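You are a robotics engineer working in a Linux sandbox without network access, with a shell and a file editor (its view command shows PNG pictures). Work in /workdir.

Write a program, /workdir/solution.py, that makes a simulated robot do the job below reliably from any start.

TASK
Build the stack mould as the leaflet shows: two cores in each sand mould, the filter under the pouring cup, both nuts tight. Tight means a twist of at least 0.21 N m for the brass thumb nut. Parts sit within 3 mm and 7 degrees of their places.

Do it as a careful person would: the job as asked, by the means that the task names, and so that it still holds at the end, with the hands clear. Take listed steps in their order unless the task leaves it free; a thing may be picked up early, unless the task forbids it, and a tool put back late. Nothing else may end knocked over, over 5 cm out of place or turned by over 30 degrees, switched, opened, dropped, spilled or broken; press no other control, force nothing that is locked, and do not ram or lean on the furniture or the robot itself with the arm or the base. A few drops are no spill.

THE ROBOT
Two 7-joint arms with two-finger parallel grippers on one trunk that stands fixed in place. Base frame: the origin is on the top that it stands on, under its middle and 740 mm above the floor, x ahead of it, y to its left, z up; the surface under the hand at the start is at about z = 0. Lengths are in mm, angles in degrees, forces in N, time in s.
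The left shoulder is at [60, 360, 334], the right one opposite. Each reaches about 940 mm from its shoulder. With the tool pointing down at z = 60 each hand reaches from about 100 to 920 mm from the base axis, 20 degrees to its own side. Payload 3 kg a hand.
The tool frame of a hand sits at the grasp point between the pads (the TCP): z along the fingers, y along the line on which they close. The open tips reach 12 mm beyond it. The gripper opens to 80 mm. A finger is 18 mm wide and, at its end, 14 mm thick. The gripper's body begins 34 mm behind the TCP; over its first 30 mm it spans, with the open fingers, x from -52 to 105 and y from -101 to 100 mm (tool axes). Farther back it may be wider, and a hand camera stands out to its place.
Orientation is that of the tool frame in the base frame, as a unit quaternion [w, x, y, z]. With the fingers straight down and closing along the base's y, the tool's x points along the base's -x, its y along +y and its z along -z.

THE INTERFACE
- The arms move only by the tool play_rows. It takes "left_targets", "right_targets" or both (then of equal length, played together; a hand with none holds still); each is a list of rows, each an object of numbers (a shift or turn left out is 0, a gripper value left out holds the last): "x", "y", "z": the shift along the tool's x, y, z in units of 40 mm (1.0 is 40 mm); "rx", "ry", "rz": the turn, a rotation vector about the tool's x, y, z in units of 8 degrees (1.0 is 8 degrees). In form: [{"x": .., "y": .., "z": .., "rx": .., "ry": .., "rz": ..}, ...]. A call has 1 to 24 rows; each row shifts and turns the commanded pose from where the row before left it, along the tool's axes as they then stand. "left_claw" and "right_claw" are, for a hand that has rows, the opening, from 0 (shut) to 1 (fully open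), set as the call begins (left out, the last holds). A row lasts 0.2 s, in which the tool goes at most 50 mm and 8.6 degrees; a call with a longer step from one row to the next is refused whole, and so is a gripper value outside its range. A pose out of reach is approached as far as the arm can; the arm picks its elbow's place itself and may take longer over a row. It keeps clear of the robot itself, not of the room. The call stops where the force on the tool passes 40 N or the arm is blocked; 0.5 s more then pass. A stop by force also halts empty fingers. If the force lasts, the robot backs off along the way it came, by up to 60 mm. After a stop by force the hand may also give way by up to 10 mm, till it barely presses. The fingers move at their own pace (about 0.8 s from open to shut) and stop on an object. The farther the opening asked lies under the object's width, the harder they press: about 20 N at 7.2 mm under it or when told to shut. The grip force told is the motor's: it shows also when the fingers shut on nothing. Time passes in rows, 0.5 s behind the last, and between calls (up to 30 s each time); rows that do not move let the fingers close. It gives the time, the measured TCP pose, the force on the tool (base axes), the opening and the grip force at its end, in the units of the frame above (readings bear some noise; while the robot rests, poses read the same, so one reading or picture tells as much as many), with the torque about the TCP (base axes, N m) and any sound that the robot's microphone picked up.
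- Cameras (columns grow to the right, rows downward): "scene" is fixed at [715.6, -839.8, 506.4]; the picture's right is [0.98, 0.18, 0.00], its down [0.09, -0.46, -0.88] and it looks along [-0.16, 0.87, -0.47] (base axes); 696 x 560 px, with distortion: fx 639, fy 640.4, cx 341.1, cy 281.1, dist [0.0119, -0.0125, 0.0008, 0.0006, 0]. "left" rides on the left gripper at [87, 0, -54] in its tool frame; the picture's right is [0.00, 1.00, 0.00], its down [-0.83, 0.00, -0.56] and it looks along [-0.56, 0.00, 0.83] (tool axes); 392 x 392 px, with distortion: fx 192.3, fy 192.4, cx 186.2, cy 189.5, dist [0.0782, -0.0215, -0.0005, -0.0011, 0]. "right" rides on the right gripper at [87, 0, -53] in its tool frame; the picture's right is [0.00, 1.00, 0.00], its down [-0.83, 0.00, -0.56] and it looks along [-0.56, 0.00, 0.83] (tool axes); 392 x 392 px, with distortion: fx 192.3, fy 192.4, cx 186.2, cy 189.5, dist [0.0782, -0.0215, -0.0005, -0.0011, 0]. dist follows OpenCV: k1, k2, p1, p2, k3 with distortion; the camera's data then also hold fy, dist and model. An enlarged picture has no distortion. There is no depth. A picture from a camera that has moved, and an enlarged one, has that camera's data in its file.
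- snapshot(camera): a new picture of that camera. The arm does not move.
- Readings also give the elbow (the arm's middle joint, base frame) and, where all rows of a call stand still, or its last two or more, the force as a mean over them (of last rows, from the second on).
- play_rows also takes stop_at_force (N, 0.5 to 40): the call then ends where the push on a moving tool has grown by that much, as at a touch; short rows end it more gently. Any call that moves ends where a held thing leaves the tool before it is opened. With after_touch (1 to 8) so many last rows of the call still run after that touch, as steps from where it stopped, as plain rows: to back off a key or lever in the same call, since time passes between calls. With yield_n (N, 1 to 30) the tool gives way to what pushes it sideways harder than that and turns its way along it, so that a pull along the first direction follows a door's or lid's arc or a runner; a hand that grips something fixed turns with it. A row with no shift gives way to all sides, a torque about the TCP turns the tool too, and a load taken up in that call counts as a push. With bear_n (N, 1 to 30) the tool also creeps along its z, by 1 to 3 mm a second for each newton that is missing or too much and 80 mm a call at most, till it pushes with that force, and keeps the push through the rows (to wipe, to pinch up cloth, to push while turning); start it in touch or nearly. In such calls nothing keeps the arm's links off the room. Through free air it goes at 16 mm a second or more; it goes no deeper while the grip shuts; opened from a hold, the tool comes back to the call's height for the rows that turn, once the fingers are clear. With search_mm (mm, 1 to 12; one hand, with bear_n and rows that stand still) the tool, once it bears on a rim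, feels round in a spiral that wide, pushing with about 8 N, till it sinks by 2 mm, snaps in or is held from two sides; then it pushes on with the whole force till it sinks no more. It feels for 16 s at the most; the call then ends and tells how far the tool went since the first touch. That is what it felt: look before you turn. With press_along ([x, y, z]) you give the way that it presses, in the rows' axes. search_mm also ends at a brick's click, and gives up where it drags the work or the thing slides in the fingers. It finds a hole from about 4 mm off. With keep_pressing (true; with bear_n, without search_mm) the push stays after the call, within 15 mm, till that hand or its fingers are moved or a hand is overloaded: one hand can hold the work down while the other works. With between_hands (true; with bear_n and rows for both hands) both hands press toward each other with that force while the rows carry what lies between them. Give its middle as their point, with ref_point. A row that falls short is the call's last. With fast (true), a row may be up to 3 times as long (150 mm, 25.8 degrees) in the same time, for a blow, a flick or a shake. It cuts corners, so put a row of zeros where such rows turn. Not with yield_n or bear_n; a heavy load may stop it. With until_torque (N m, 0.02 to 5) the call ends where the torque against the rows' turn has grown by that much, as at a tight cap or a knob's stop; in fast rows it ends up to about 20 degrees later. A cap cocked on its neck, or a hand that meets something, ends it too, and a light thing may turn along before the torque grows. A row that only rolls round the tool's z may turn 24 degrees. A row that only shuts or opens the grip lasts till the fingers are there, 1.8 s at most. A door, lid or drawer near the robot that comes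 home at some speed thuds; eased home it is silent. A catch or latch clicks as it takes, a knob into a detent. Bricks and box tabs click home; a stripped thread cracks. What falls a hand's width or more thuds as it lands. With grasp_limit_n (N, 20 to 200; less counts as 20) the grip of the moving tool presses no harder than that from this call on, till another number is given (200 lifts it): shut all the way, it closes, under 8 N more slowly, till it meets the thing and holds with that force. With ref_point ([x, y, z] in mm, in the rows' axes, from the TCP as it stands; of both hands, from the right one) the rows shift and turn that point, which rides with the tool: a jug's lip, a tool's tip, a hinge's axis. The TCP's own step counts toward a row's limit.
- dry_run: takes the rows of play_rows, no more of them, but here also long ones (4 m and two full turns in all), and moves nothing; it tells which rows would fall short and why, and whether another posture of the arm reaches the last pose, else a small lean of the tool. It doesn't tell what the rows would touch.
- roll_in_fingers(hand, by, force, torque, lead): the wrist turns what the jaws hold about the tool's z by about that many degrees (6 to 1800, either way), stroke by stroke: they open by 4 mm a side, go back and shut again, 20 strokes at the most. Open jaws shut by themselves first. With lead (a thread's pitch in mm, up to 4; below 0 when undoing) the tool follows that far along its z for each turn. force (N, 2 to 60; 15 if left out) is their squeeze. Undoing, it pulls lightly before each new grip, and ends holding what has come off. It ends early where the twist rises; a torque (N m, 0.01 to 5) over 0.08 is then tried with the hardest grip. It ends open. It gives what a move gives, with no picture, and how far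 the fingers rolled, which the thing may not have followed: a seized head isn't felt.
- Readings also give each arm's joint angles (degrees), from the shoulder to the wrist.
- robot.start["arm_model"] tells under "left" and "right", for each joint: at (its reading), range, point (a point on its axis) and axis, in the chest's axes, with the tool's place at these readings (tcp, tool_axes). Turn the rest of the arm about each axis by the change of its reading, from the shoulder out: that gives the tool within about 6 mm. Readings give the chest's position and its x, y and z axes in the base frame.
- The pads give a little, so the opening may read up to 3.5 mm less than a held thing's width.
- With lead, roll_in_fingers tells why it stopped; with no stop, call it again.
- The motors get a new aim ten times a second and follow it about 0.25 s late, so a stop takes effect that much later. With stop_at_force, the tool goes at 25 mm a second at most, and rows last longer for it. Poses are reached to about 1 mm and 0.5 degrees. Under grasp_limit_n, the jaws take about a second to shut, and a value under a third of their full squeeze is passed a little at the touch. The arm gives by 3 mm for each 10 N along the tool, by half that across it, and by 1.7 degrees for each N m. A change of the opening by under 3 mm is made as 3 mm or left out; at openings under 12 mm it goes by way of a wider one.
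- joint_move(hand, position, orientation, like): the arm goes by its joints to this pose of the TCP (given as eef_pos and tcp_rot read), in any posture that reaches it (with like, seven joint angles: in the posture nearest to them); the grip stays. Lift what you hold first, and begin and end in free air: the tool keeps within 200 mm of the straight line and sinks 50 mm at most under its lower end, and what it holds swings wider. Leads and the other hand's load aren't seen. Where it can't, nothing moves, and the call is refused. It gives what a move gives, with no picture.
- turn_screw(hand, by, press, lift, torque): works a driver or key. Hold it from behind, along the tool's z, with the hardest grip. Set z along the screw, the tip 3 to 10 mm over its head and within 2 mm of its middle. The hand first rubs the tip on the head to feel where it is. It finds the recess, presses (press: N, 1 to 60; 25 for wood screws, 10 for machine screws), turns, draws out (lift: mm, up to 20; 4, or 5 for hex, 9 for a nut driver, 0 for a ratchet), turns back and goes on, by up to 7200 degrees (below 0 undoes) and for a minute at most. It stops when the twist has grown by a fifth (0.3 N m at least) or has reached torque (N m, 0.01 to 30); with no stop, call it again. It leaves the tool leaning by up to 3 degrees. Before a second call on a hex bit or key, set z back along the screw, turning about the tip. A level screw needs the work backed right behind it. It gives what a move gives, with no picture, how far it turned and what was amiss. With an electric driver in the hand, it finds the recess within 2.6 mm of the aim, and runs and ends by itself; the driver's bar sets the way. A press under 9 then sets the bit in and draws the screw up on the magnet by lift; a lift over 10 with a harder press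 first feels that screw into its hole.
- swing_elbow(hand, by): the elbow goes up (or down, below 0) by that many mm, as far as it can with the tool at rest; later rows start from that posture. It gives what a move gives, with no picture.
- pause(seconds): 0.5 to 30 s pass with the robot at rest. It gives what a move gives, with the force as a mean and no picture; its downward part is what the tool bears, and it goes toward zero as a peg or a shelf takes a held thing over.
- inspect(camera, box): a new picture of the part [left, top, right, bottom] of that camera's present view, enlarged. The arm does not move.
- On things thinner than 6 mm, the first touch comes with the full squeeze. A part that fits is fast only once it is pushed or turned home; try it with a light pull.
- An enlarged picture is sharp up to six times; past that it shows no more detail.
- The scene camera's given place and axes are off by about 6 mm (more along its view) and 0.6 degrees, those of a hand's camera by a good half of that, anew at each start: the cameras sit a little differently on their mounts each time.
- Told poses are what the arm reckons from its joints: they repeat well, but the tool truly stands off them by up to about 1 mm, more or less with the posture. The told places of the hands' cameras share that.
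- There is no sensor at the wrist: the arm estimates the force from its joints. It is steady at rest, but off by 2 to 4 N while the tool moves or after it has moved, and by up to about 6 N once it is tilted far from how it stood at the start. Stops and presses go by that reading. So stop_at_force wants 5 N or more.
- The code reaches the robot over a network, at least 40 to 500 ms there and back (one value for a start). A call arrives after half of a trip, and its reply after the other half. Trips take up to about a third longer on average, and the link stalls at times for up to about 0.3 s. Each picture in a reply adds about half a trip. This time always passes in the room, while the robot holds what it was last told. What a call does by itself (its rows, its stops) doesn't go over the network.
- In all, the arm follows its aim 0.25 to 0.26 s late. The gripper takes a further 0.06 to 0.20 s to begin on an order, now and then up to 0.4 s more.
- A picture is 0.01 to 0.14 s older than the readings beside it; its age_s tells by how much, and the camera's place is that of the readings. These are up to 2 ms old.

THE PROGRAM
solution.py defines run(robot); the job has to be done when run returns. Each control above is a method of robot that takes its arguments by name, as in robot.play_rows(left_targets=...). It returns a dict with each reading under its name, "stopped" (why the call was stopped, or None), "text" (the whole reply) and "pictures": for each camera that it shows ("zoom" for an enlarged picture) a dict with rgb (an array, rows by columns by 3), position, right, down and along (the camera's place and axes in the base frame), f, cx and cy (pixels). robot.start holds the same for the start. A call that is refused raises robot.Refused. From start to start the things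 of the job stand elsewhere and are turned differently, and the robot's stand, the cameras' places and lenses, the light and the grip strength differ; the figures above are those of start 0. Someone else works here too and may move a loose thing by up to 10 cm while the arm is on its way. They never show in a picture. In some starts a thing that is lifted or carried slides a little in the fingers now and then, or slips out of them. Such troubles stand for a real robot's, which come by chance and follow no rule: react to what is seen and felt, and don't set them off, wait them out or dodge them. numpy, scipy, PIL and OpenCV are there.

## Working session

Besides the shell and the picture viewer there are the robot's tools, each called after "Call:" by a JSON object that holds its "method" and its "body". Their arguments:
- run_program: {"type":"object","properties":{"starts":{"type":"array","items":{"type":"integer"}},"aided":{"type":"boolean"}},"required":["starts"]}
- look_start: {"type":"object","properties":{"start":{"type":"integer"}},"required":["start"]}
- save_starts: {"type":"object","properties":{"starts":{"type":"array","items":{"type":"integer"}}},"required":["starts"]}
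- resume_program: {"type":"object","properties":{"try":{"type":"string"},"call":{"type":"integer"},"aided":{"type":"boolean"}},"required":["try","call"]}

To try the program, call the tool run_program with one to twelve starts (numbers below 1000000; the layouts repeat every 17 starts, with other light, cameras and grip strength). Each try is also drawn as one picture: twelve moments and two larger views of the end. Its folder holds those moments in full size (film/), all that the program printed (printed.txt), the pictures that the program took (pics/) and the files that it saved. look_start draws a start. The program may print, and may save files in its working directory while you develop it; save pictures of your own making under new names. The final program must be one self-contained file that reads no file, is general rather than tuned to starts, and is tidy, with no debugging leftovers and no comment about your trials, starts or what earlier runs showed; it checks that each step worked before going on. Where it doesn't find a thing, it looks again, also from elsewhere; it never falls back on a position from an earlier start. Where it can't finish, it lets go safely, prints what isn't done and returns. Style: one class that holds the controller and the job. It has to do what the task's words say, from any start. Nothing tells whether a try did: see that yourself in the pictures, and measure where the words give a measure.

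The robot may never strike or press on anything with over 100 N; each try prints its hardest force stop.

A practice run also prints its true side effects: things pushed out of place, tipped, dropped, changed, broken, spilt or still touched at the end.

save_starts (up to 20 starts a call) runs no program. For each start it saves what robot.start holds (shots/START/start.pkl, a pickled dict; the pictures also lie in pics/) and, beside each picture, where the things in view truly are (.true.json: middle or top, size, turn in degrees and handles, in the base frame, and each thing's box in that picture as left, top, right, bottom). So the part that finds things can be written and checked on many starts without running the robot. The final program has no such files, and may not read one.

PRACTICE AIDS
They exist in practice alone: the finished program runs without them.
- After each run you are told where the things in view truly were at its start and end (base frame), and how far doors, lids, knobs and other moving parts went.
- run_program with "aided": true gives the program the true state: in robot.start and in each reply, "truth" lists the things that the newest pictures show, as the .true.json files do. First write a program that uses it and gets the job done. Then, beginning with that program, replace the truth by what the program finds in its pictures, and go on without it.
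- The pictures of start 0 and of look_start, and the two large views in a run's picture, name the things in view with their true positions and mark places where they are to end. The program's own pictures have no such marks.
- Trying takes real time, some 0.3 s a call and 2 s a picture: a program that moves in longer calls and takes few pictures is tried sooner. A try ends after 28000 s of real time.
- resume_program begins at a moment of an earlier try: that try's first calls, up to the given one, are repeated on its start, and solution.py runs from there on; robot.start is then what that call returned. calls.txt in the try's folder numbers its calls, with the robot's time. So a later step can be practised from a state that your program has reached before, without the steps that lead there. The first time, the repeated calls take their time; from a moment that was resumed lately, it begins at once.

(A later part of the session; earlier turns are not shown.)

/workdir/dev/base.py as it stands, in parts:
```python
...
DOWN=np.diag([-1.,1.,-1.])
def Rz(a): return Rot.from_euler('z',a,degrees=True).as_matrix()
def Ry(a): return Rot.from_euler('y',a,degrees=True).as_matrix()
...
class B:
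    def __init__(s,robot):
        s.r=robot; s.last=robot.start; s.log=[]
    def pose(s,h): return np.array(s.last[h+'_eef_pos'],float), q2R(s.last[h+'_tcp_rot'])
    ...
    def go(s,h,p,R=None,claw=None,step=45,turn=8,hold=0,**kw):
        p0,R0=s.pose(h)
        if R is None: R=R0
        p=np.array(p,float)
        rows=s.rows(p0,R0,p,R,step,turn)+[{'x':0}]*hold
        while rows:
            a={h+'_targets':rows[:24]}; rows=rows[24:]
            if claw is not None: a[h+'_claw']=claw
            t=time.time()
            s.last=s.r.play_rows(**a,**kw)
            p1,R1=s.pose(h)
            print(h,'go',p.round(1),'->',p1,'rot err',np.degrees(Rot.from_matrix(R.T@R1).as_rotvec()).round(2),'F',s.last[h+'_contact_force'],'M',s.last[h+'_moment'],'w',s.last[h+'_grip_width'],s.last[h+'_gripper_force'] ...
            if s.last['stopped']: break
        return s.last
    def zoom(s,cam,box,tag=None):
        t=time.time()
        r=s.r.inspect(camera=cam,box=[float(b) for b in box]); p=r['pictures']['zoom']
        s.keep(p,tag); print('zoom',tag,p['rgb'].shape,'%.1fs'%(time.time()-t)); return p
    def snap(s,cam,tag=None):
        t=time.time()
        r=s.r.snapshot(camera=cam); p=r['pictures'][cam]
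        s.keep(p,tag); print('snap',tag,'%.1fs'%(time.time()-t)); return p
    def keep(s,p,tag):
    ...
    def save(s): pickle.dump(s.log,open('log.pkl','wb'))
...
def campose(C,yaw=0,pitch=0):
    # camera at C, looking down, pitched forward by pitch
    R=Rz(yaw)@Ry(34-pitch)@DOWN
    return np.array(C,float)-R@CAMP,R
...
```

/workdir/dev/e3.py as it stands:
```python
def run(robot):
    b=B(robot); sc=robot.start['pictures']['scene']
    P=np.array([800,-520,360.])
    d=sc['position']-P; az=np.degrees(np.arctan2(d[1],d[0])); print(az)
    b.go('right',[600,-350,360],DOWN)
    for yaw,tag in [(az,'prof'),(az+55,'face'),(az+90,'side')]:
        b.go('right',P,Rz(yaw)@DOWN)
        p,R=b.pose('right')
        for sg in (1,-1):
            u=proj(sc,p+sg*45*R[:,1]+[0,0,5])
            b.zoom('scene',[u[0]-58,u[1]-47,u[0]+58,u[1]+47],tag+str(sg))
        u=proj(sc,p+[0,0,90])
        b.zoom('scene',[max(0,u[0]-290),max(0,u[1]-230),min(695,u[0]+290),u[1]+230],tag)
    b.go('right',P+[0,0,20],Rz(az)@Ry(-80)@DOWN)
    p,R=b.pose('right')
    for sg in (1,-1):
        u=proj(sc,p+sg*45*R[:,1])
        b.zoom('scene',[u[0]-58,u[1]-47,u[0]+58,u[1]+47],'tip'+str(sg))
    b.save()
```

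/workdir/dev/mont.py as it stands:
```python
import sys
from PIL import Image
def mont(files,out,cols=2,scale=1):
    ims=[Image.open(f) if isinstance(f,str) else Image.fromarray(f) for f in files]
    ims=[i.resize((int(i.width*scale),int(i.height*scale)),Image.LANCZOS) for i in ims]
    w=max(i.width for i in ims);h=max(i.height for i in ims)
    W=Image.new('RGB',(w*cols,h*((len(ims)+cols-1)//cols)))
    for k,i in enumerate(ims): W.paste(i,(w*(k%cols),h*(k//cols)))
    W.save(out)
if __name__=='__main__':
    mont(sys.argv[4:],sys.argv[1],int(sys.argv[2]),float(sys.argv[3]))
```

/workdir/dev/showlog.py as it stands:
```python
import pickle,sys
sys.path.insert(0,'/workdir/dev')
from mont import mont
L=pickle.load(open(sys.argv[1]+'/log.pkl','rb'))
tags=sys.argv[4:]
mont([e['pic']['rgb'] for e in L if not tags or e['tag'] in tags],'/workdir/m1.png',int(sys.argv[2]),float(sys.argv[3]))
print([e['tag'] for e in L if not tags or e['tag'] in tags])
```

View /workdir/m1.png

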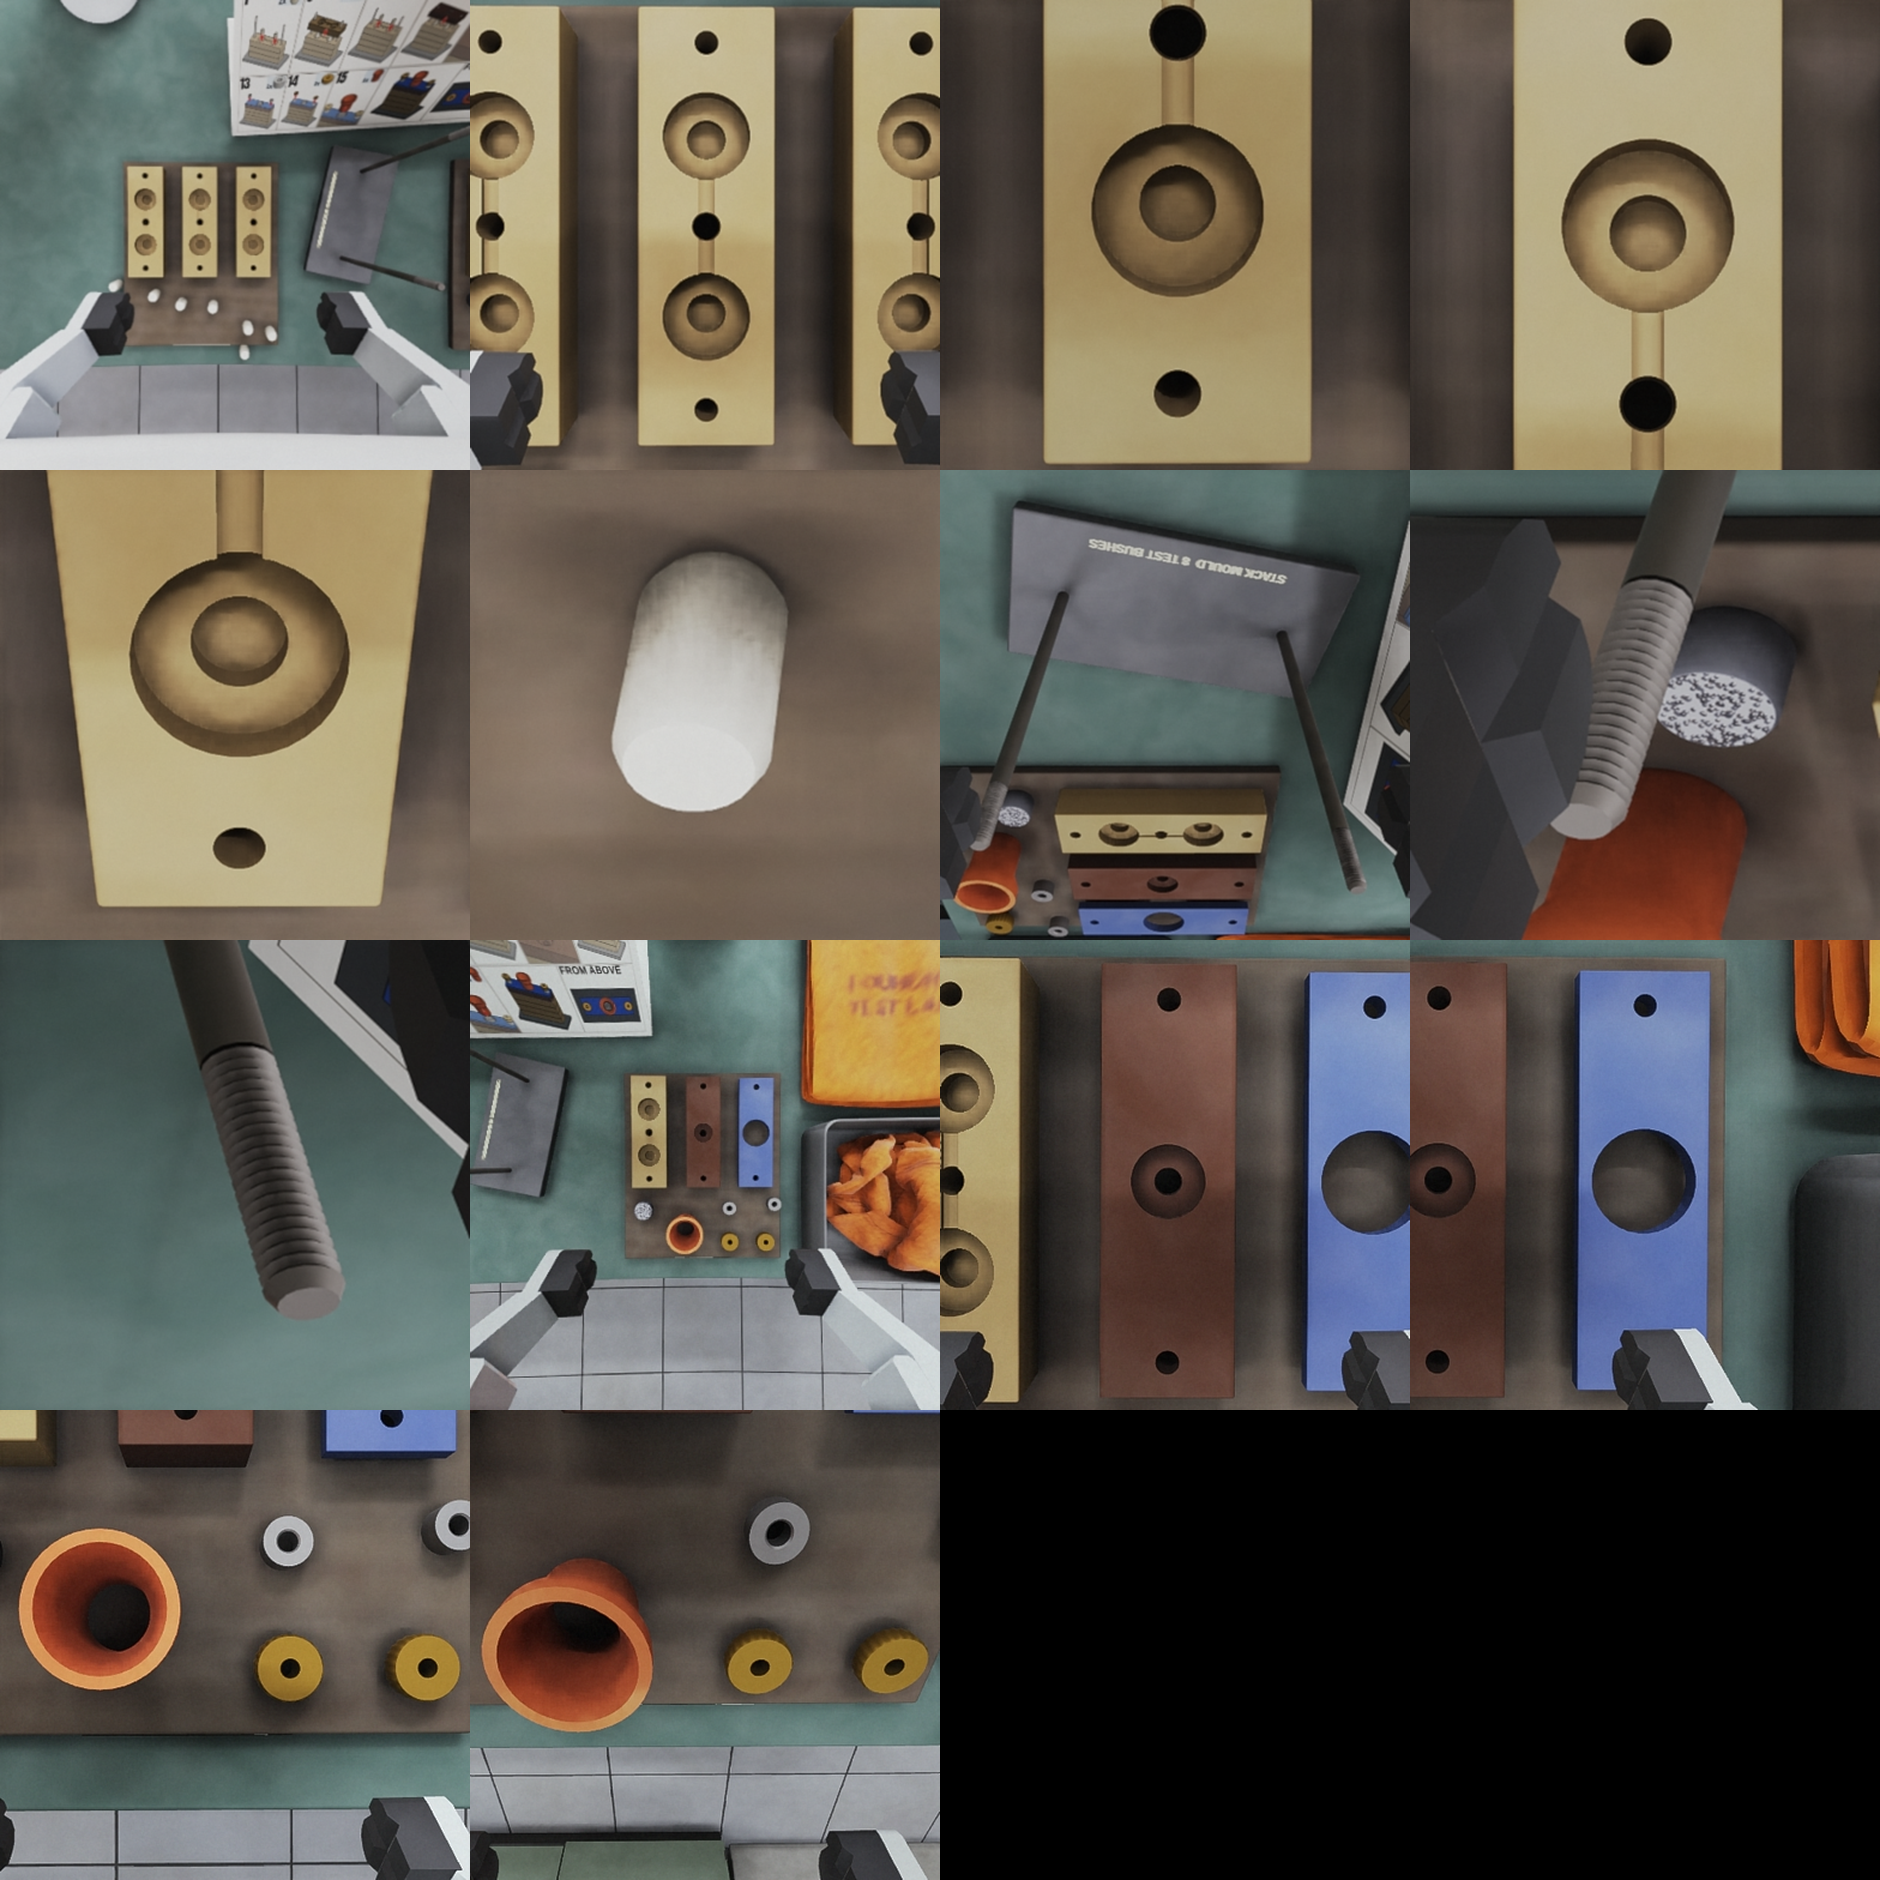

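```bash
cd /workdir; python3 - <<'E'
s=open('dev/e3.py').read()
s=s.replace("P=np.array([800,-520,360.])","P=sc['position']+400*sc['along']; P[2]=330; print(P)")
open('dev/e3.py','w').write(s)
s=open('dev/base.py').read()
s=s.replace("r=s.r.inspect(camera=cam,box=[float(b) for b in box])","W,H=(696,560) if cam=='scene' else (392,392)\n        box=np.clip(box,0,[W,H,W,H])\n        r=s.r.inspect(camera=cam,box=[float(b) for b in box])")
open('dev/base.py','w').write(s)
E
cat dev/base.py dev/e3.py > solution.py
```

```text
(no output)
```

Call:
{"method": "run_program", "body": {"starts": [2], "aided": true}}

```text
start 2: the program ran to its end; ended at 16 s after 16 calls; force stops 0; side effects: none; picture: runs/007_start2/film.png
truly, at the start (base frame, mm): mould stack base middle [447.0, 91.0, 97.0], turned 108.0 degrees; sand mould middle [429.0, -333.0, 23.0], turned 49.0 degrees; white core middle [593.0, -305.0, 22.0], turned 163.0 degrees; white core middle [610.0, -203.0, 22.0], turned 147.0 degrees; sand mould middle [465.0, -190.0, 24.0], turned -180.0 degrees; white core middle [577.0, -347.0, 12.0], turned -15.0 degrees; white core middle [647.0, -220.0, 22.0], turned 90.0 degrees; sand mould middle [465.0, -102.0, 24.0], turned -180.0 degrees; white core middle [698.0, -243.0, 8.0], turned 89.0 degrees; white core middle [580.0, -117.0, 22.0], turned -12.0 degrees; sand mould middle [465.0, 282.0, 24.0], turned -180.0 degrees; white core middle [692.0, -58.0, 8.0], turned -93.0 degrees; white core middle [701.0, -114.0, 8.0], turned -88.0 degrees; brown cover mould middle [465.0, 370.0, 22.0], turned -180.0 degrees; foam filter middle [605.0, 149.0, 9.0], turned -164.0 degrees; blue clamp plate middle [465.0, 458.0, 24.0], turned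 -180.0 degrees
truly, at the end (base frame, mm): mould stack base middle [447.0, 91.0, 97.0], turned 108.0 degrees; sand mould middle [429.0, -333.0, 23.0], turned 49.0 degrees; white core middle [593.0, -305.0, 22.0], turned 163.0 degrees; white core middle [610.0, -203.0, 22.0], turned 147.0 degrees; sand mould middle [465.0, -190.0, 24.0], turned -180.0 degrees; white core middle [577.0, -347.0, 12.0], turned -15.0 degrees; white core middle [647.0, -220.0, 22.0], turned 90.0 degrees; sand mould middle [465.0, -102.0, 24.0], turned -180.0 degrees; white core middle [698.0, -243.0, 8.0], turned 89.0 degrees; white core middle [580.0, -117.0, 22.0], turned -12.0 degrees; sand mould middle [465.0, 282.0, 24.0], turned -180.0 degrees; white core middle [692.0, -58.0, 8.0], turned -93.0 degrees; white core middle [701.0, -114.0, 8.0], turned -88.0 degrees; brown cover mould middle [465.0, 370.0, 22.0], turned -180.0 degrees; foam filter middle [605.0, 149.0, 9.0], turned -164.0 degrees; blue clamp plate middle [465.0, 458.0, 24.0], turned -180.0 degrees
[ 879.36 -428.46  330.  ]
-54.72675070588519
right go [ 600. -350.  360.] -> [ 599.4 -351.3  360.2] rot err [-0.11  0.   -0.11] F [1.2, -1.5, 1.2] M [0.01, -0.18, 0.23] w 80.0 0.1 stop None t 1.9 [] 1.4s
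right go [ 879.4 -428.5  330. ] -> [ 835.  -416.2  335.4] rot err [-0.   -0.26 -8.42] F [1.4, 1.2, 0.3] M [-0.11, -0.12, 0.29] w 80.0 0.0 stop None t 4.2 [] 1.9s
zoom prof1 (562, 696, 3) 1.3s
zoom prof-1 (562, 696, 3) 1.1s
zoom prof (562, 696, 3) 1.2s
right go [ 879.4 -428.5  330. ] -> [ 835.2 -416.4  334.1] rot err [ 0.12 -0.12 45.56] F [1.5, 0.6, -0.2] M [-0.1, -0.2, 0.32] w 80.0 0.1 stop None t 6.9 [] 1.0s
zoom face1 (562, 696, 3) 0.8s
zoom face-1 (562, 696, 3) 0.9s
zoom face (562, 696, 3) 0.9s
right go [ 879.4 -428.5  330. ] -> [ 835.5 -417.2  333.3] rot err [ 0.19 -0.2  77.11] F [-0.2, -0.4, 0.3] M [-0.01, -0.25, 0.15] w 80.0 0.0 stop None t 9.5 [] 1.1s
zoom side1 (562, 696, 3) 0.8s
zoom side-1 (562, 696, 3) 0.9s
zoom side (562, 696, 3) 1.0s
right go [ 879.4 -428.5  350. ] -> [ 879.7 -427.8  350.9] rot err [-0.1   0.31 -0.04] F [1.7, -3.0, -3.2] M [-0.07, -0.4, 0.13] w 80.0 0.1 stop None t 14.4 [] 2.6s
zoom tip1 (562, 696, 3) 0.8s
zoom tip-1 (562, 696, 3) 0.9s
```

```bash
cd /workdir; d=$(ls -d runs/* | tail -1); rm m1.png; python3 dev/showlog.py $d 4 0.7
```

```text
['prof1', 'prof-1', 'prof', 'face1', 'face-1', 'face', 'side1', 'side-1', 'side', 'tip1', 'tip-1']
```

View /workdir/m1.png

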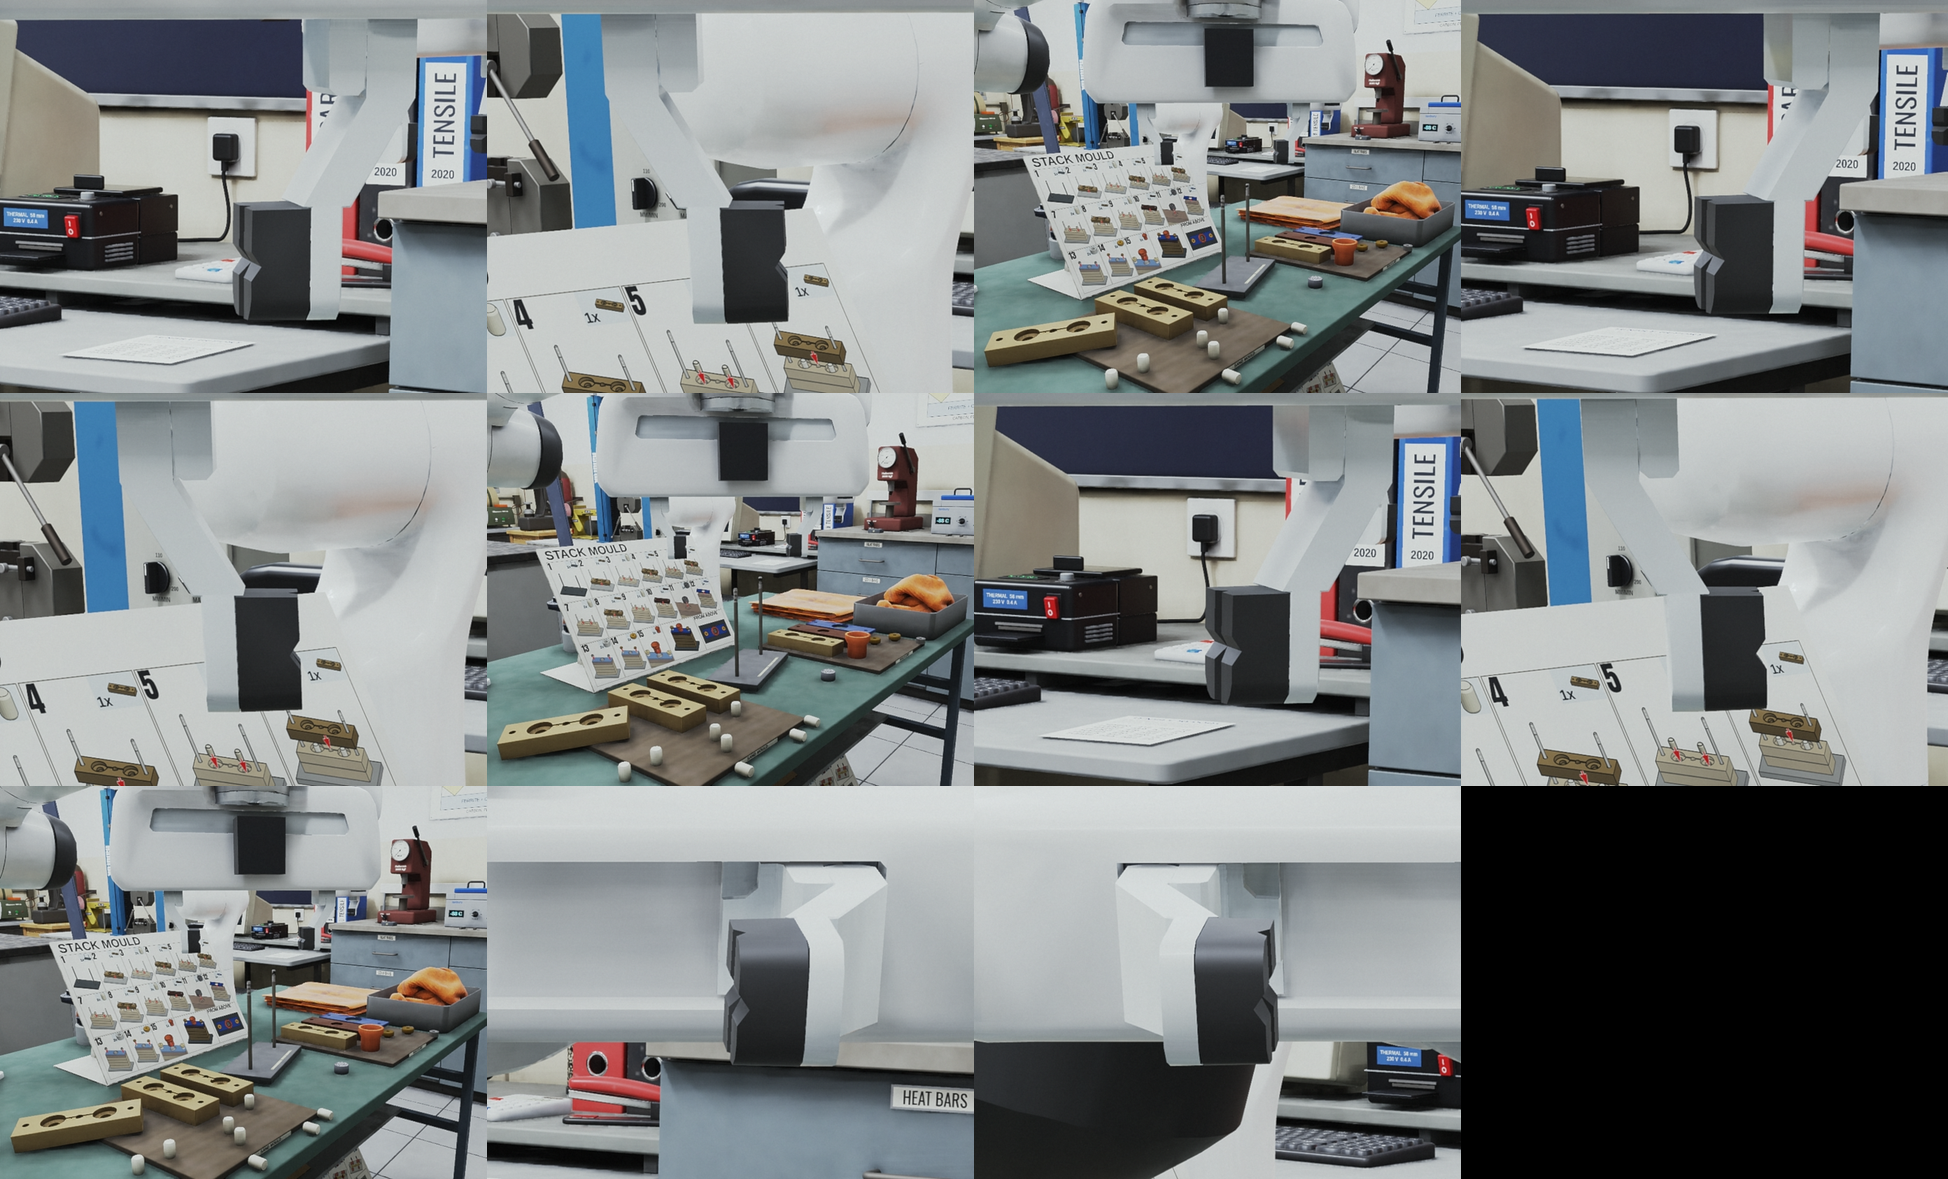

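```bash
cd /workdir; python3 - <<'E'
s=open('dev/base.py').read()
s=s.replace("print(h,'go',p.round(1),'->',p1,'rot err'","print(h[0],p.round(1),'err',(p1-p).round(1),'rot'").replace(",list(s.last['pictures']),'%.1fs'%(time.time()-t))",")").replace("; print('zoom',tag,p['rgb'].shape,'%.1fs'%(time.time()-t))","").replace("; print('snap',tag,'%.1fs'%(time.time()-t))","")
s+='''
def truth(b,name,near,cam='scene'):
    T=[t for t in b.r.snapshot(camera=cam)['truth'] if t['name']==name]
    t=min(T,key=lambda t:np.linalg.norm(np.array(t['centre'])-near)); print('TRUE',name,t['centre'],t['yaw'],t['tilt'],t['foot_top_z']); return t
def show(b,h,tag=''):
    l=b.last; print(tag,l[h+'_eef_pos'],l[h+'_tcp_rot'],'F',l[h+'_contact_force'],'M',l[h+'_moment'],l[h+'_grip_width'],l[h+'_gripper_force'],l['t'])
'''
open('dev/base.py','w').write(s)
E
cat > dev/e4.py <<'E'
def run(robot):
    b=B(robot); h='right'
    b.go(h,[500,-200,200],DOWN); show(b,h,'a')
    b.last=robot.pause(seconds=1); show(b,h,'pause')
    for i in range(2):
        b.last=robot.play_rows(right_targets=[{'x':0}]); show(b,h,'zero')
    for i in range(4):
        b.last=robot.play_rows(right_targets=[{'x':0.3/40}]); show(b,h,'x-.3')
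    for i in range(3):
        b.last=robot.play_rows(right_targets=[{'x':-0.3/40}]); show(b,h,'x+.3')
    for i in range(3):
        b.last=robot.play_rows(right_targets=[{'rz':0.2/8}]); show(b,h,'rz')
    # wall grip of the mould at 465,-190 ; camera toward -x
    R=Ry(10)@DOWN
    P=np.array([465-37,-190+21.8,38+6.5])
    b.go(h,P+[0,0,60],R,claw=26/80,hold=2)
    b.go(h,P+[0,0,15],R,hold=2)
    b.zoom(h,[100,150,300,350],'pre')
    b.go(h,P,R,step=5,stop_at_force=8)
    b.go(h,P,R,claw=0,hold=5)
    b.zoom(h,[0,0,392,392],'grip')
    b.last=robot.pause(seconds=1); show(b,h,'gripped')
    b.go(h,P+[0,0,60],R,step=15,hold=3)
    truth(b,'sand mould',[465,-190,84])
    b.last=robot.pause(seconds=10); show(b,h,'held')
    b.zoom(h,[0,0,392,392],'held')
    truth(b,'sand mould',[465,-190,84])
    b.go(h,P+[0,-50,200],Rz(40)@R,hold=3)
    b.go(h,P+[0,0,60],R,hold=3)
    truth(b,'sand mould',[465,-190,84])
    b.zoom(h,[0,0,392,392],'held2')
    b.save()
E
cat dev/base.py dev/e4.py > solution.py
```

```text
(no output)
```

Call:
{"method": "run_program", "body": {"starts": [7], "aided": true}}

```text
start 7: the program ran to its end; ended at 37 s after 30 calls; force stops 0; side effects: sm mould1 is still touched; picture: runs/008_start7/film.png
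truly, at the start (base frame, mm): mould stack base middle [453.0, 66.0, 97.0], turned -12.0 degrees; sand mould middle [465.0, -278.0, 24.0], turned -180.0 degrees; white core middle [604.0, -223.0, 22.0], turned 91.0 degrees; white core middle [589.0, -268.0, 22.0], turned 29.0 degrees; sand mould middle [465.0, -190.0, 24.0], turned -180.0 degrees; white core middle [613.0, -321.0, 22.0], turned -120.0 degrees; white core middle [574.0, -337.0, 12.0], turned 48.0 degrees; sand mould middle [465.0, -102.0, 24.0], turned -180.0 degrees; white core middle [609.0, -169.0, 22.0], turned -155.0 degrees; white core middle [644.0, -110.0, 22.0], turned 94.0 degrees; sand mould middle [465.0, 282.0, 24.0], turned 180.0 degrees; white core middle [653.0, -71.0, 22.0], turned 113.0 degrees; white core middle [689.0, -115.0, 12.0], turned -147.0 degrees; brown cover mould middle [465.0, 370.0, 22.0], turned 180.0 degrees; foam filter middle [595.0, 270.0, 19.0], turned 90.0 degrees; blue clamp plate middle [465.0, 458.0, 24.0], turned 180.0 degrees
truly, at the end (base frame, mm): mould stack base middle [453.0, 66.0, 97.0], turned -12.0 degrees; sand mould middle [465.0, -278.0, 24.0], turned 180.0 degrees; white core middle [604.0, -223.0, 22.0], turned 91.0 degrees; white core middle [589.0, -268.0, 22.0], turned 29.0 degrees; sand mould middle [463.0, -190.0, 79.0], turned 180.0 degrees; white core middle [613.0, -321.0, 22.0], turned -121.0 degrees; white core middle [574.0, -337.0, 12.0], turned 48.0 degrees; sand mould middle [465.0, -102.0, 24.0], turned 180.0 degrees; white core middle [609.0, -169.0, 22.0], turned -155.0 degrees; white core middle [644.0, -110.0, 22.0], turned 94.0 degrees; sand mould middle [465.0, 282.0, 24.0], turned 180.0 degrees; white core middle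 [653.0, -71.0, 22.0], turned 113.0 degrees; white core middle [689.0, -115.0, 12.0], turned -147.0 degrees; brown cover mould middle [465.0, 370.0, 22.0], turned 180.0 degrees; foam filter middle [595.0, 270.0, 19.0], turned 90.0 degrees; blue clamp plate middle [465.0, 458.0, 24.0], turned 180.0 degrees
 -1.2] M [0.05, 0.02, 0.03] 79.9 0.0 4.2
x-.3 [499.6, -200.0, 200.2] [0.0, 0.001, 1.0, 0.0] F [-0.6, 0.7, -1.1] M [0.06, 0.01, 0.03] 79.9 0.1 5.0
x-.3 [499.6, -200.0, 200.2] [0.0, 0.001, 1.0, 0.0] F [-0.6, 0.7, -1.2] M [0.05, 0.02, 0.02] 79.9 0.2 5.7
x-.3 [498.9, -200.2, 200.0] [0.0, 0.001, 1.0, 0.0] F [-0.9, -0.1, -1.5] M [0.13, -0.01, 0.04] 79.9 0.0 6.4
x-.3 [498.9, -200.1, 200.1] [0.0, 0.001, 1.0, 0.0] F [-0.9, 0.0, -1.5] M [0.13, -0.01, 0.04] 79.9 0.0 7.2
x+.3 [498.9, -200.1, 200.1] [0.0, 0.001, 1.0, 0.0] F [-0.8, -0.1, -1.4] M [0.13, -0.01, 0.04] 79.9 0.1 7.9
x+.3 [499.6, -200.3, 200.2] [0.0, 0.001, 1.0, 0.0] F [-1.1, -0.3, -1.1] M [0.17, -0.12, 0.07] 79.9 0.0 8.7
x+.3 [499.6, -200.3, 200.1] [0.0, 0.001, 1.0, 0.0] F [-1.0, -0.3, -1.0] M [0.18, -0.12, 0.09] 79.9 0.1 9.4
rz [499.6, -200.3, 200.1] [0.0, 0.001, 1.0, 0.0] F [-1.0, -0.3, -1.1] M [0.17, -0.12, 0.09] 79.9 0.1 10.2
rz [499.6, -200.3, 200.1] [0.0, 0.001, 1.0, 0.0] F [-1.1, -0.3, -1.0] M [0.17, -0.12, 0.08] 79.9 0.1 10.9
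rz [499.6, -200.3, 200.1] [0.0, 0.005, 1.0, 0.0] F [-0.7, 0.2, -2.0] M [0.07, -0.13, 0.1] 79.9 0.1 11.7
r [ 428.  -168.2  104.5] err [-0.1  0.8 -0.6] rot [ 0.13 -0.02 -0.22] F [0.8, -0.1, -1.1] M [0.12, 0.03, -0.03] w 25.7 0.0 stop None t 13.2
r [ 428.  -168.2   59.5] err [-0.4 -0.2  0.9] rot [ 0.09 -0.02  0.24] F [0.1, 0.9, -0.5] M [0.09, 0.11, 0.03] w 25.7 0.0 stop None t 14.4
r [ 428.  -168.2   44.5] err [ 1.   0.1 -0.7] rot [-0.48  0.1   0.19] F [-0.6, -0.2, -0.7] M [0.22, 0.01, 0.14] w 25.7 0.0 stop None t 15.8
r [ 428.  -168.2   44.5] err [-0.2 -0.1 -0.3] rot [ 0.11 -0.02  0.01] F [-1.2, -0.5, -1.2] M [0.23, -0.05, -0.04] w 11.2 40.8 stop None t 17.6
gripped [427.8, -168.3, 44.2] [-0.087, 0.0, 0.996, -0.001] F [-1.3, -0.5, -1.3] M [0.23, -0.05, -0.04] 11.2 40.9 19.2
r [ 428.  -168.2  104.5] err [-0.7  0.5  0.7] rot [ 0.25 -0.13 -0.21] F [-0.2, 0.3, -6.0] M [0.23, 0.35, -0.19] w 11.2 41.2 stop None t 21.3
TRUE sand mould [463.0, -190.0, 85.0] 180.0 1 [70.0, 100.0]
held [427.2, -167.7, 105.2] [-0.087, -0.002, 0.996, -0.002] F [-0.2, 0.3, -5.9] M [0.23, 0.35, -0.17] 11.2 41.5 31.9
TRUE sand mould [463.0, -190.0, 85.0] 180.0 1 [70.0, 100.0]
r [ 428.  -218.2  244.5] err [-0.7 -0.2 -0.2] rot [ 0.03  0.01 -0.14] F [-0.5, 0.3, -5.5] M [0.19, 0.07, 0.05] w 11.2 41.1 stop None t 34.2
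r [ 428.  -168.2  104.5] err [ 0.8  0.  -0.3] rot [-0.22  0.1  -0.13] F [-0.3, -0.7, -5.6] M [0.39, 0.04, -0.01] w 11.2 41.2 stop None t 36.6
TRUE sand mould [463.0, -190.0, 79.0] 180.0 6 [55.0, 103.0]
```

```bash
cd /workdir; d=$(ls -d runs/* | tail -1); head -14 $d/printed.txt; rm m1.png; python3 dev/showlog.py $d 4 1
```

```text
r [ 500. -200.  200.] err [-0.5  0.   0.3] rot [-0.11 -0.11  0.11] F [-0.8, 0.9, -1.0] M [0.03, -0.09, 0.01] w 79.9 0.1 stop None t 1.2
a [499.5, -200.0, 200.3] [0.001, 0.001, 1.0, 0.001] F [-0.8, 0.9, -1.0] M [0.03, -0.09, 0.01] 79.9 0.1 1.2
pause [499.6, -199.9, 200.2] [0.0, 0.001, 1.0, 0.0] F [-0.6, 0.7, -1.1] M [0.06, 0.01, 0.03] 79.9 0.0 2.7
zero [499.6, -199.9, 200.2] [0.0, 0.001, 1.0, 0.0] F [-0.5, 0.7, -1.2] M [0.06, 0.02, 0.03] 79.9 0.1 3.5
zero [499.6, -199.9, 200.2] [0.0, 0.001, 1.0, 0.0] F [-0.5, 0.8, -1.2] M [0.05, 0.02, 0.03] 79.9 0.0 4.2
x-.3 [499.6, -200.0, 200.2] [0.0, 0.001, 1.0, 0.0] F [-0.6, 0.7, -1.1] M [0.06, 0.01, 0.03] 79.9 0.1 5.0
x-.3 [499.6, -200.0, 200.2] [0.0, 0.001, 1.0, 0.0] F [-0.6, 0.7, -1.2] M [0.05, 0.02, 0.02] 79.9 0.2 5.7
x-.3 [498.9, -200.2, 200.0] [0.0, 0.001, 1.0, 0.0] F [-0.9, -0.1, -1.5] M [0.13, -0.01, 0.04] 79.9 0.0 6.4
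x-.3 [498.9, -200.1, 200.1] [0.0, 0.001, 1.0, 0.0] F [-0.9, 0.0, -1.5] M [0.13, -0.01, 0.04] 79.9 0.0 7.2
x+.3 [498.9, -200.1, 200.1] [0.0, 0.001, 1.0, 0.0] F [-0.8, -0.1, -1.4] M [0.13, -0.01, 0.04] 79.9 0.1 7.9
x+.3 [499.6, -200.3, 200.2] [0.0, 0.001, 1.0, 0.0] F [-1.1, -0.3, -1.1] M [0.17, -0.12, 0.07] 79.9 0.0 8.7
x+.3 [499.6, -200.3, 200.1] [0.0, 0.001, 1.0, 0.0] F [-1.0, -0.3, -1.0] M [0.18, -0.12, 0.09] 79.9 0.1 9.4
rz [499.6, -200.3, 200.1] [0.0, 0.001, 1.0, 0.0] F [-1.0, -0.3, -1.1] M [0.17, -0.12, 0.09] 79.9 0.1 10.2
rz [499.6, -200.3, 200.1] [0.0, 0.001, 1.0, 0.0] F [-1.1, -0.3, -1.0] M [0.17, -0.12, 0.08] 79.9 0.1 10.9
['pre', 'grip', 'held', 'held2']
```

View /workdir/m1.png

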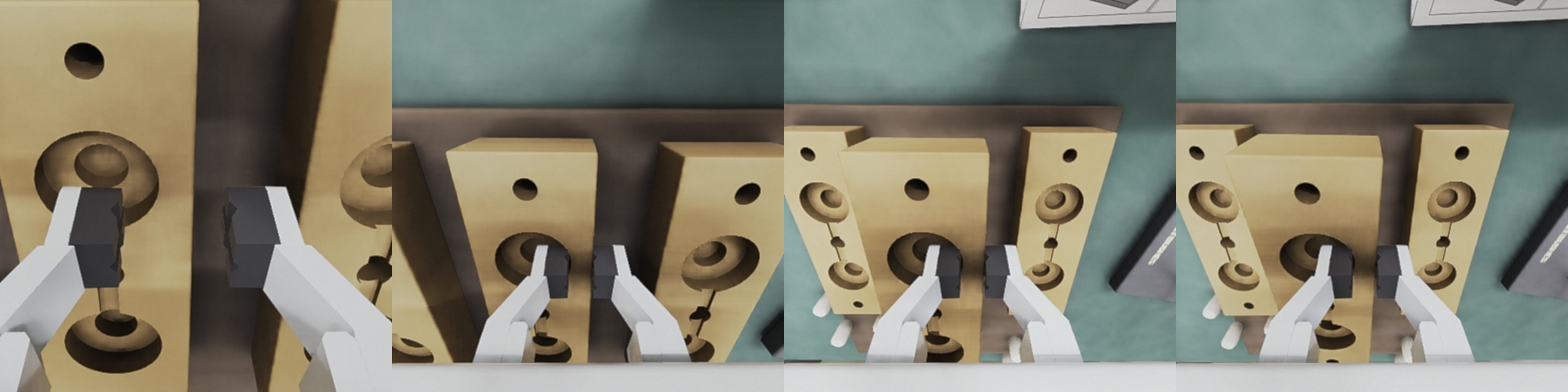

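```bash
cd /workdir; python3 - <<'E'
s=open('dev/base.py').read()
s=s.replace("s.r=robot; s.last=robot.start; s.log=[]","s.r=robot; s.last=robot.start; s.log=[]; s.cmd={h:s.pose(h) for h in('left','right')}; s.quiet=False")
s=s.replace("        p0,R0=s.pose(h)\n        if R is None: R=R0","        p0,R0=s.cmd[h]\n        if R is None: R=R0")
s=s.replace("            print(h[0],p.round(1)","            if not s.quiet or s.last['stopped']: print(h[0],p.round(1)")
s=s.replace("            if s.last['stopped']: break\n        return s.last","            if s.last['stopped']: break\n        s.cmd[h]=s.pose(h) if s.last['stopped'] else (p,R)\n        return s.last")
open('dev/base.py','w').write(s)
E
cat > dev/e5.py <<'E'
def run(robot):
    b=B(robot); h='right'
    b.go(h,[502,-190,70],DOWN,claw=0,hold=3)
    print('closed',b.last['right_gripper_force'])
    b.go(h,[502,-190,47],DOWN)
    b.go(h,[502,-190,35],DOWN,step=1,stop_at_force=5); print(b.last['text'][:200])
    b.go(h,[502,-190,70],DOWN)
    b.go(h,[530,-190,53],DOWN)
    b.go(h,[530,-190,45],DOWN,step=1,stop_at_force=5)
    b.go(h,[502,-190,70],DOWN)
    b.quiet=True
    for tilt,y,lim in [(10,-190,200),(10,-278,100)]:
        R=Ry(tilt)@DOWN
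        P=np.array([465-37,y+21.8,38+5.5])
        b.go(h,P+[0,0,40],R,claw=26/80,hold=2)
        b.go(h,P+[0,0,15],R,hold=2)
        b.go(h,P,R,step=5,stop_at_force=8)
        b.go(h,P,R,claw=0,hold=8,grasp_limit_n=lim); show(b,h,'gripped')
        b.go(h,P+[0,0,60],R,step=10,hold=3); show(b,h,'up')
        truth(b,'sand mould',[465,y,84])
        for step in (15,30,45):
            b.go(h,P+[0,-50,200],Rz(40)@R,step=step,turn=step/6)
            b.go(h,P+[0,0,60],R,step=step,turn=step/6)
            truth(b,'sand mould',[465,y,84])
        b.go(h,P+[0,0,1],R,step=10,stop_at_force=8)
        b.go(h,b.cmd[h][0],R,claw=26/80,hold=3)
        b.go(h,P+[0,0,40],R)
    P=np.array([465,-102,30])
    b.go(h,P+[0,0,50],DOWN,claw=.9)
    b.go(h,P,DOWN)
    b.go(h,P,DOWN,claw=0,hold=6,grasp_limit_n=200); show(b,h,'wide')
    b.go(h,P+[0,-60,200],DOWN)
    b.go(h,P+[100,-150,250],Ry(-100)@DOWN)
    b.go('left',*campose([790,0,200],yaw=-120,pitch=90)) if 0 else None
    b.save()
E
cat dev/base.py dev/e5.py > solution.py
```

```text
(no output)
```

Call:
{"method": "run_program", "body": {"starts": [7], "aided": true}}

```text
start 7: the program ran to its end; ended at 82 s after 48 calls; force stops 0; side effects: sm mould2 is still touched; picture: runs/009_start7/film.png
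truly, at the start (base frame, mm): mould stack base middle [453.0, 66.0, 97.0], turned -12.0 degrees; sand mould middle [465.0, -278.0, 24.0], turned -180.0 degrees; white core middle [604.0, -223.0, 22.0], turned 91.0 degrees; white core middle [589.0, -268.0, 22.0], turned 29.0 degrees; sand mould middle [465.0, -190.0, 24.0], turned -180.0 degrees; white core middle [613.0, -321.0, 22.0], turned -120.0 degrees; white core middle [574.0, -337.0, 12.0], turned 48.0 degrees; sand mould middle [465.0, -102.0, 24.0], turned -180.0 degrees; white core middle [609.0, -169.0, 22.0], turned -155.0 degrees; white core middle [644.0, -110.0, 22.0], turned 94.0 degrees; sand mould middle [465.0, 282.0, 24.0], turned 180.0 degrees; white core middle [653.0, -71.0, 22.0], turned 113.0 degrees; white core middle [689.0, -115.0, 12.0], turned -147.0 degrees; brown cover mould middle [465.0, 370.0, 22.0], turned 180.0 degrees; foam filter middle [595.0, 270.0, 19.0], turned 90.0 degrees; blue clamp plate middle [465.0, 458.0, 24.0], turned 180.0 degrees
truly, at the end (base frame, mm): mould stack base middle [453.0, 66.0, 97.0], turned -12.0 degrees; sand mould middle [464.0, -278.0, 24.0], turned -180.0 degrees; white core middle [604.0, -223.0, 22.0], turned 91.0 degrees; white core middle [589.0, -268.0, 22.0], turned 29.0 degrees; sand mould middle [464.0, -189.0, 24.0], turned 179.0 degrees; white core middle [613.0, -321.0, 22.0], turned -121.0 degrees; white core middle [574.0, -337.0, 12.0], turned 48.0 degrees; sand mould middle [551.0, -234.0, 271.0], turned 179.0 degrees; white core middle [609.0, -169.0, 22.0], turned -155.0 degrees; white core middle [644.0, -110.0, 22.0], turned 94.0 degrees; sand mould middle [465.0, 282.0, 24.0], turned 180.0 degrees; white core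 middle [653.0, -71.0, 22.0], turned 113.0 degrees; white core middle [689.0, -115.0, 12.0], turned -147.0 degrees; brown cover mould middle [465.0, 370.0, 22.0], turned 180.0 degrees; foam filter middle [595.0, 270.0, 19.0], turned 90.0 degrees; blue clamp plate middle [465.0, 458.0, 24.0], turned 180.0 degrees
eef_pos: [483.4, 302.4, 335.0]
left_tcp_rot: [-0.002, 0.001, 1.0, -0.001]
left_contact_force: [-0.2, 0.0, -1.0]
left_moment: [-0.06, -0.05, 0.06]
left_grip_width: 79.9
left_gripper_force: 
r [ 502. -190.   70.] err [-0.3 -0.4 -0.3] rot [ 0.   -0.11  0.  ] F [-0.4, -0.6, -3.0] M [0.29, -0.12, -0.1] w 0.0 30.6 stop None t 6.3
r [ 530. -190.   53.] err [-0.4 -0.7 -0.5] rot [0. 0. 0.] F [-1.3, 0.9, -2.0] M [-0.1, -0.1, 0.06] w 0.0 30.5 stop None t 7.2
r [ 530. -190.   45.] err [-0.6 -0.7  4.9] rot [0. 0. 0.] F [0.1, 0.2, -2.2] M [0.02, 0.21, -0.08] w 0.0 30.4 stop stopped in row 6 (right hand): the force on the tool changed by as much as was asked; the commanded pose now lies on the row's line, as far along as the tool got t 8.9
r [ 502. -190.   70.] err [ 0.1  0.7 -0.1] rot [ 0.   -0.23  0.  ] F [0.9, -0.3, -1.6] M [0.41, 0.12, -0.14] w 0.0 30.8 stop None t 9.7
gripped [429.0, -168.0, 43.9] [-0.085, 0.002, 0.996, -0.001] F [-0.6, 0.3, -1.6] M [0.21, -0.15, 0.06] 11.2 41.7 16.1
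up [428.3, -167.5, 102.8] [-0.088, 0.001, 0.996, 0.002] F [0.2, -1.2, -6.2] M [0.48, 0.09, -0.09] 11.2 40.7 18.4
TRUE sand mould [463.0, -190.0, 82.0] 180.0 1 [67.0, 98.0]
TRUE sand mould [464.0, -190.0, 82.0] 180.0 1 [66.0, 98.0]
TRUE sand mould [462.0, -190.0, 79.0] 180.0 6 [56.0, 102.0]
TRUE sand mould [462.0, -190.0, 78.0] 180.0 6 [55.0, 101.0]
r [ 428.  -168.2   44.5] err [0.5 0.7 4.3] rot [ 0.33 -0.94  0.14] F [-2.0, -0.6, -4.1] M [0.24, -0.24, 0.13] w 11.2 41.0 stop stopped in row 6 (right hand): the force on the tool changed by as much as was asked; the commanded pose now lies on the row's line, as far along as the tool got t 38.6
r [ 428.  -256.2   43.5] err [0.2 0.  0.1] rot [-0.22  1.02 -0.13] F [-0.2, 0.6, -2.4] M [0.13, 0.04, 0.13] w 26.1 0.0 stop stopped in row 3 (right hand): the force on the tool changed by as much as was asked; the commanded pose now lies on the row's line, as far along as the tool got t 44.6
gripped [428.2, -256.3, 43.9] [-0.085, 0.0, 0.996, 0.004] F [-0.2, -0.1, -1.2] M [0.2, -0.15, 0.09] 11.2 41.4 47.0
up [428.1, -256.7, 102.8] [-0.087, 0.0, 0.996, 0.0] F [-0.3, 0.1, -5.0] M [0.46, 0.18, -0.14] 11.2 41.1 49.3
TRUE sand mould [463.0, -279.0, 82.0] 180.0 1 [67.0, 97.0]
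TRUE sand mould [463.0, -279.0, 82.0] -180.0 1 [67.0, 98.0]
TRUE sand mould [463.0, -278.0, 82.0] 180.0 1 [67.0, 98.0]
TRUE sand mould [463.0, -278.0, 82.0] -180.0 1 [66.0, 98.0]
wide [464.7, -102.7, 30.0] [0.0, -0.001, 1.0, 0.002] F [0.2, -1.9, -0.5] M [0.42, 0.42, 0.26] 56.1 40.8 75.7
```

```bash
cd /workdir; d=$(ls -d runs/* | tail -1); head -14 $d/printed.txt | cut -c1-220
```

```text
r [ 502. -190.   70.] err [-0.3 -0.6  0.1] rot [ 0.   -0.11  0.  ] F [0.5, 0.8, -2.0] M [0.11, -0.14, 0.14] w 0.0 30.2 stop None t 2.4
closed 30.2
r [ 502. -190.   47.] err [-0.4  0.2  0.2] rot [ 0.   -0.11  0.  ] F [-0.8, 1.5, -1.9] M [-0.2, -0.12, -0.11] w 0.0 29.8 stop None t 3.1
r [ 502. -190.   35.] err [0.  0.3 7.2] rot [0. 0. 0.] F [-0.7, 0.2, -1.5] M [0.26, -0.11, 0.02] w 0.0 31.0 stop stopped in row 9 (right hand): the force on the tool changed by as much as was asked; the commanded pose no
t: 5.4
left_eef_pos: [483.4, 302.4, 335.0]
left_tcp_rot: [-0.002, 0.001, 1.0, -0.001]
left_contact_force: [-0.2, 0.0, -1.0]
left_moment: [-0.06, -0.05, 0.06]
left_grip_width: 79.9
left_gripper_force: 
r [ 502. -190.   70.] err [-0.3 -0.4 -0.3] rot [ 0.   -0.11  0.  ] F [-0.4, -0.6, -3.0] M [0.29, -0.12, -0.1] w 0.0 30.6 stop None t 6.3
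r [ 530. -190.   53.] err [-0.4 -0.7 -0.5] rot [0. 0. 0.] F [-1.3, 0.9, -2.0] M [-0.1, -0.1, 0.06] w 0.0 30.5 stop None t 7.2
r [ 530. -190.   45.] err [-0.6 -0.7  4.9] rot [0. 0. 0.] F [0.1, 0.2, -2.2] M [0.02, 0.21, -0.08] w 0.0 30.4 stop stopped in row 6 (right hand): the force on the tool changed by as much as was asked; the commanded pose 
```

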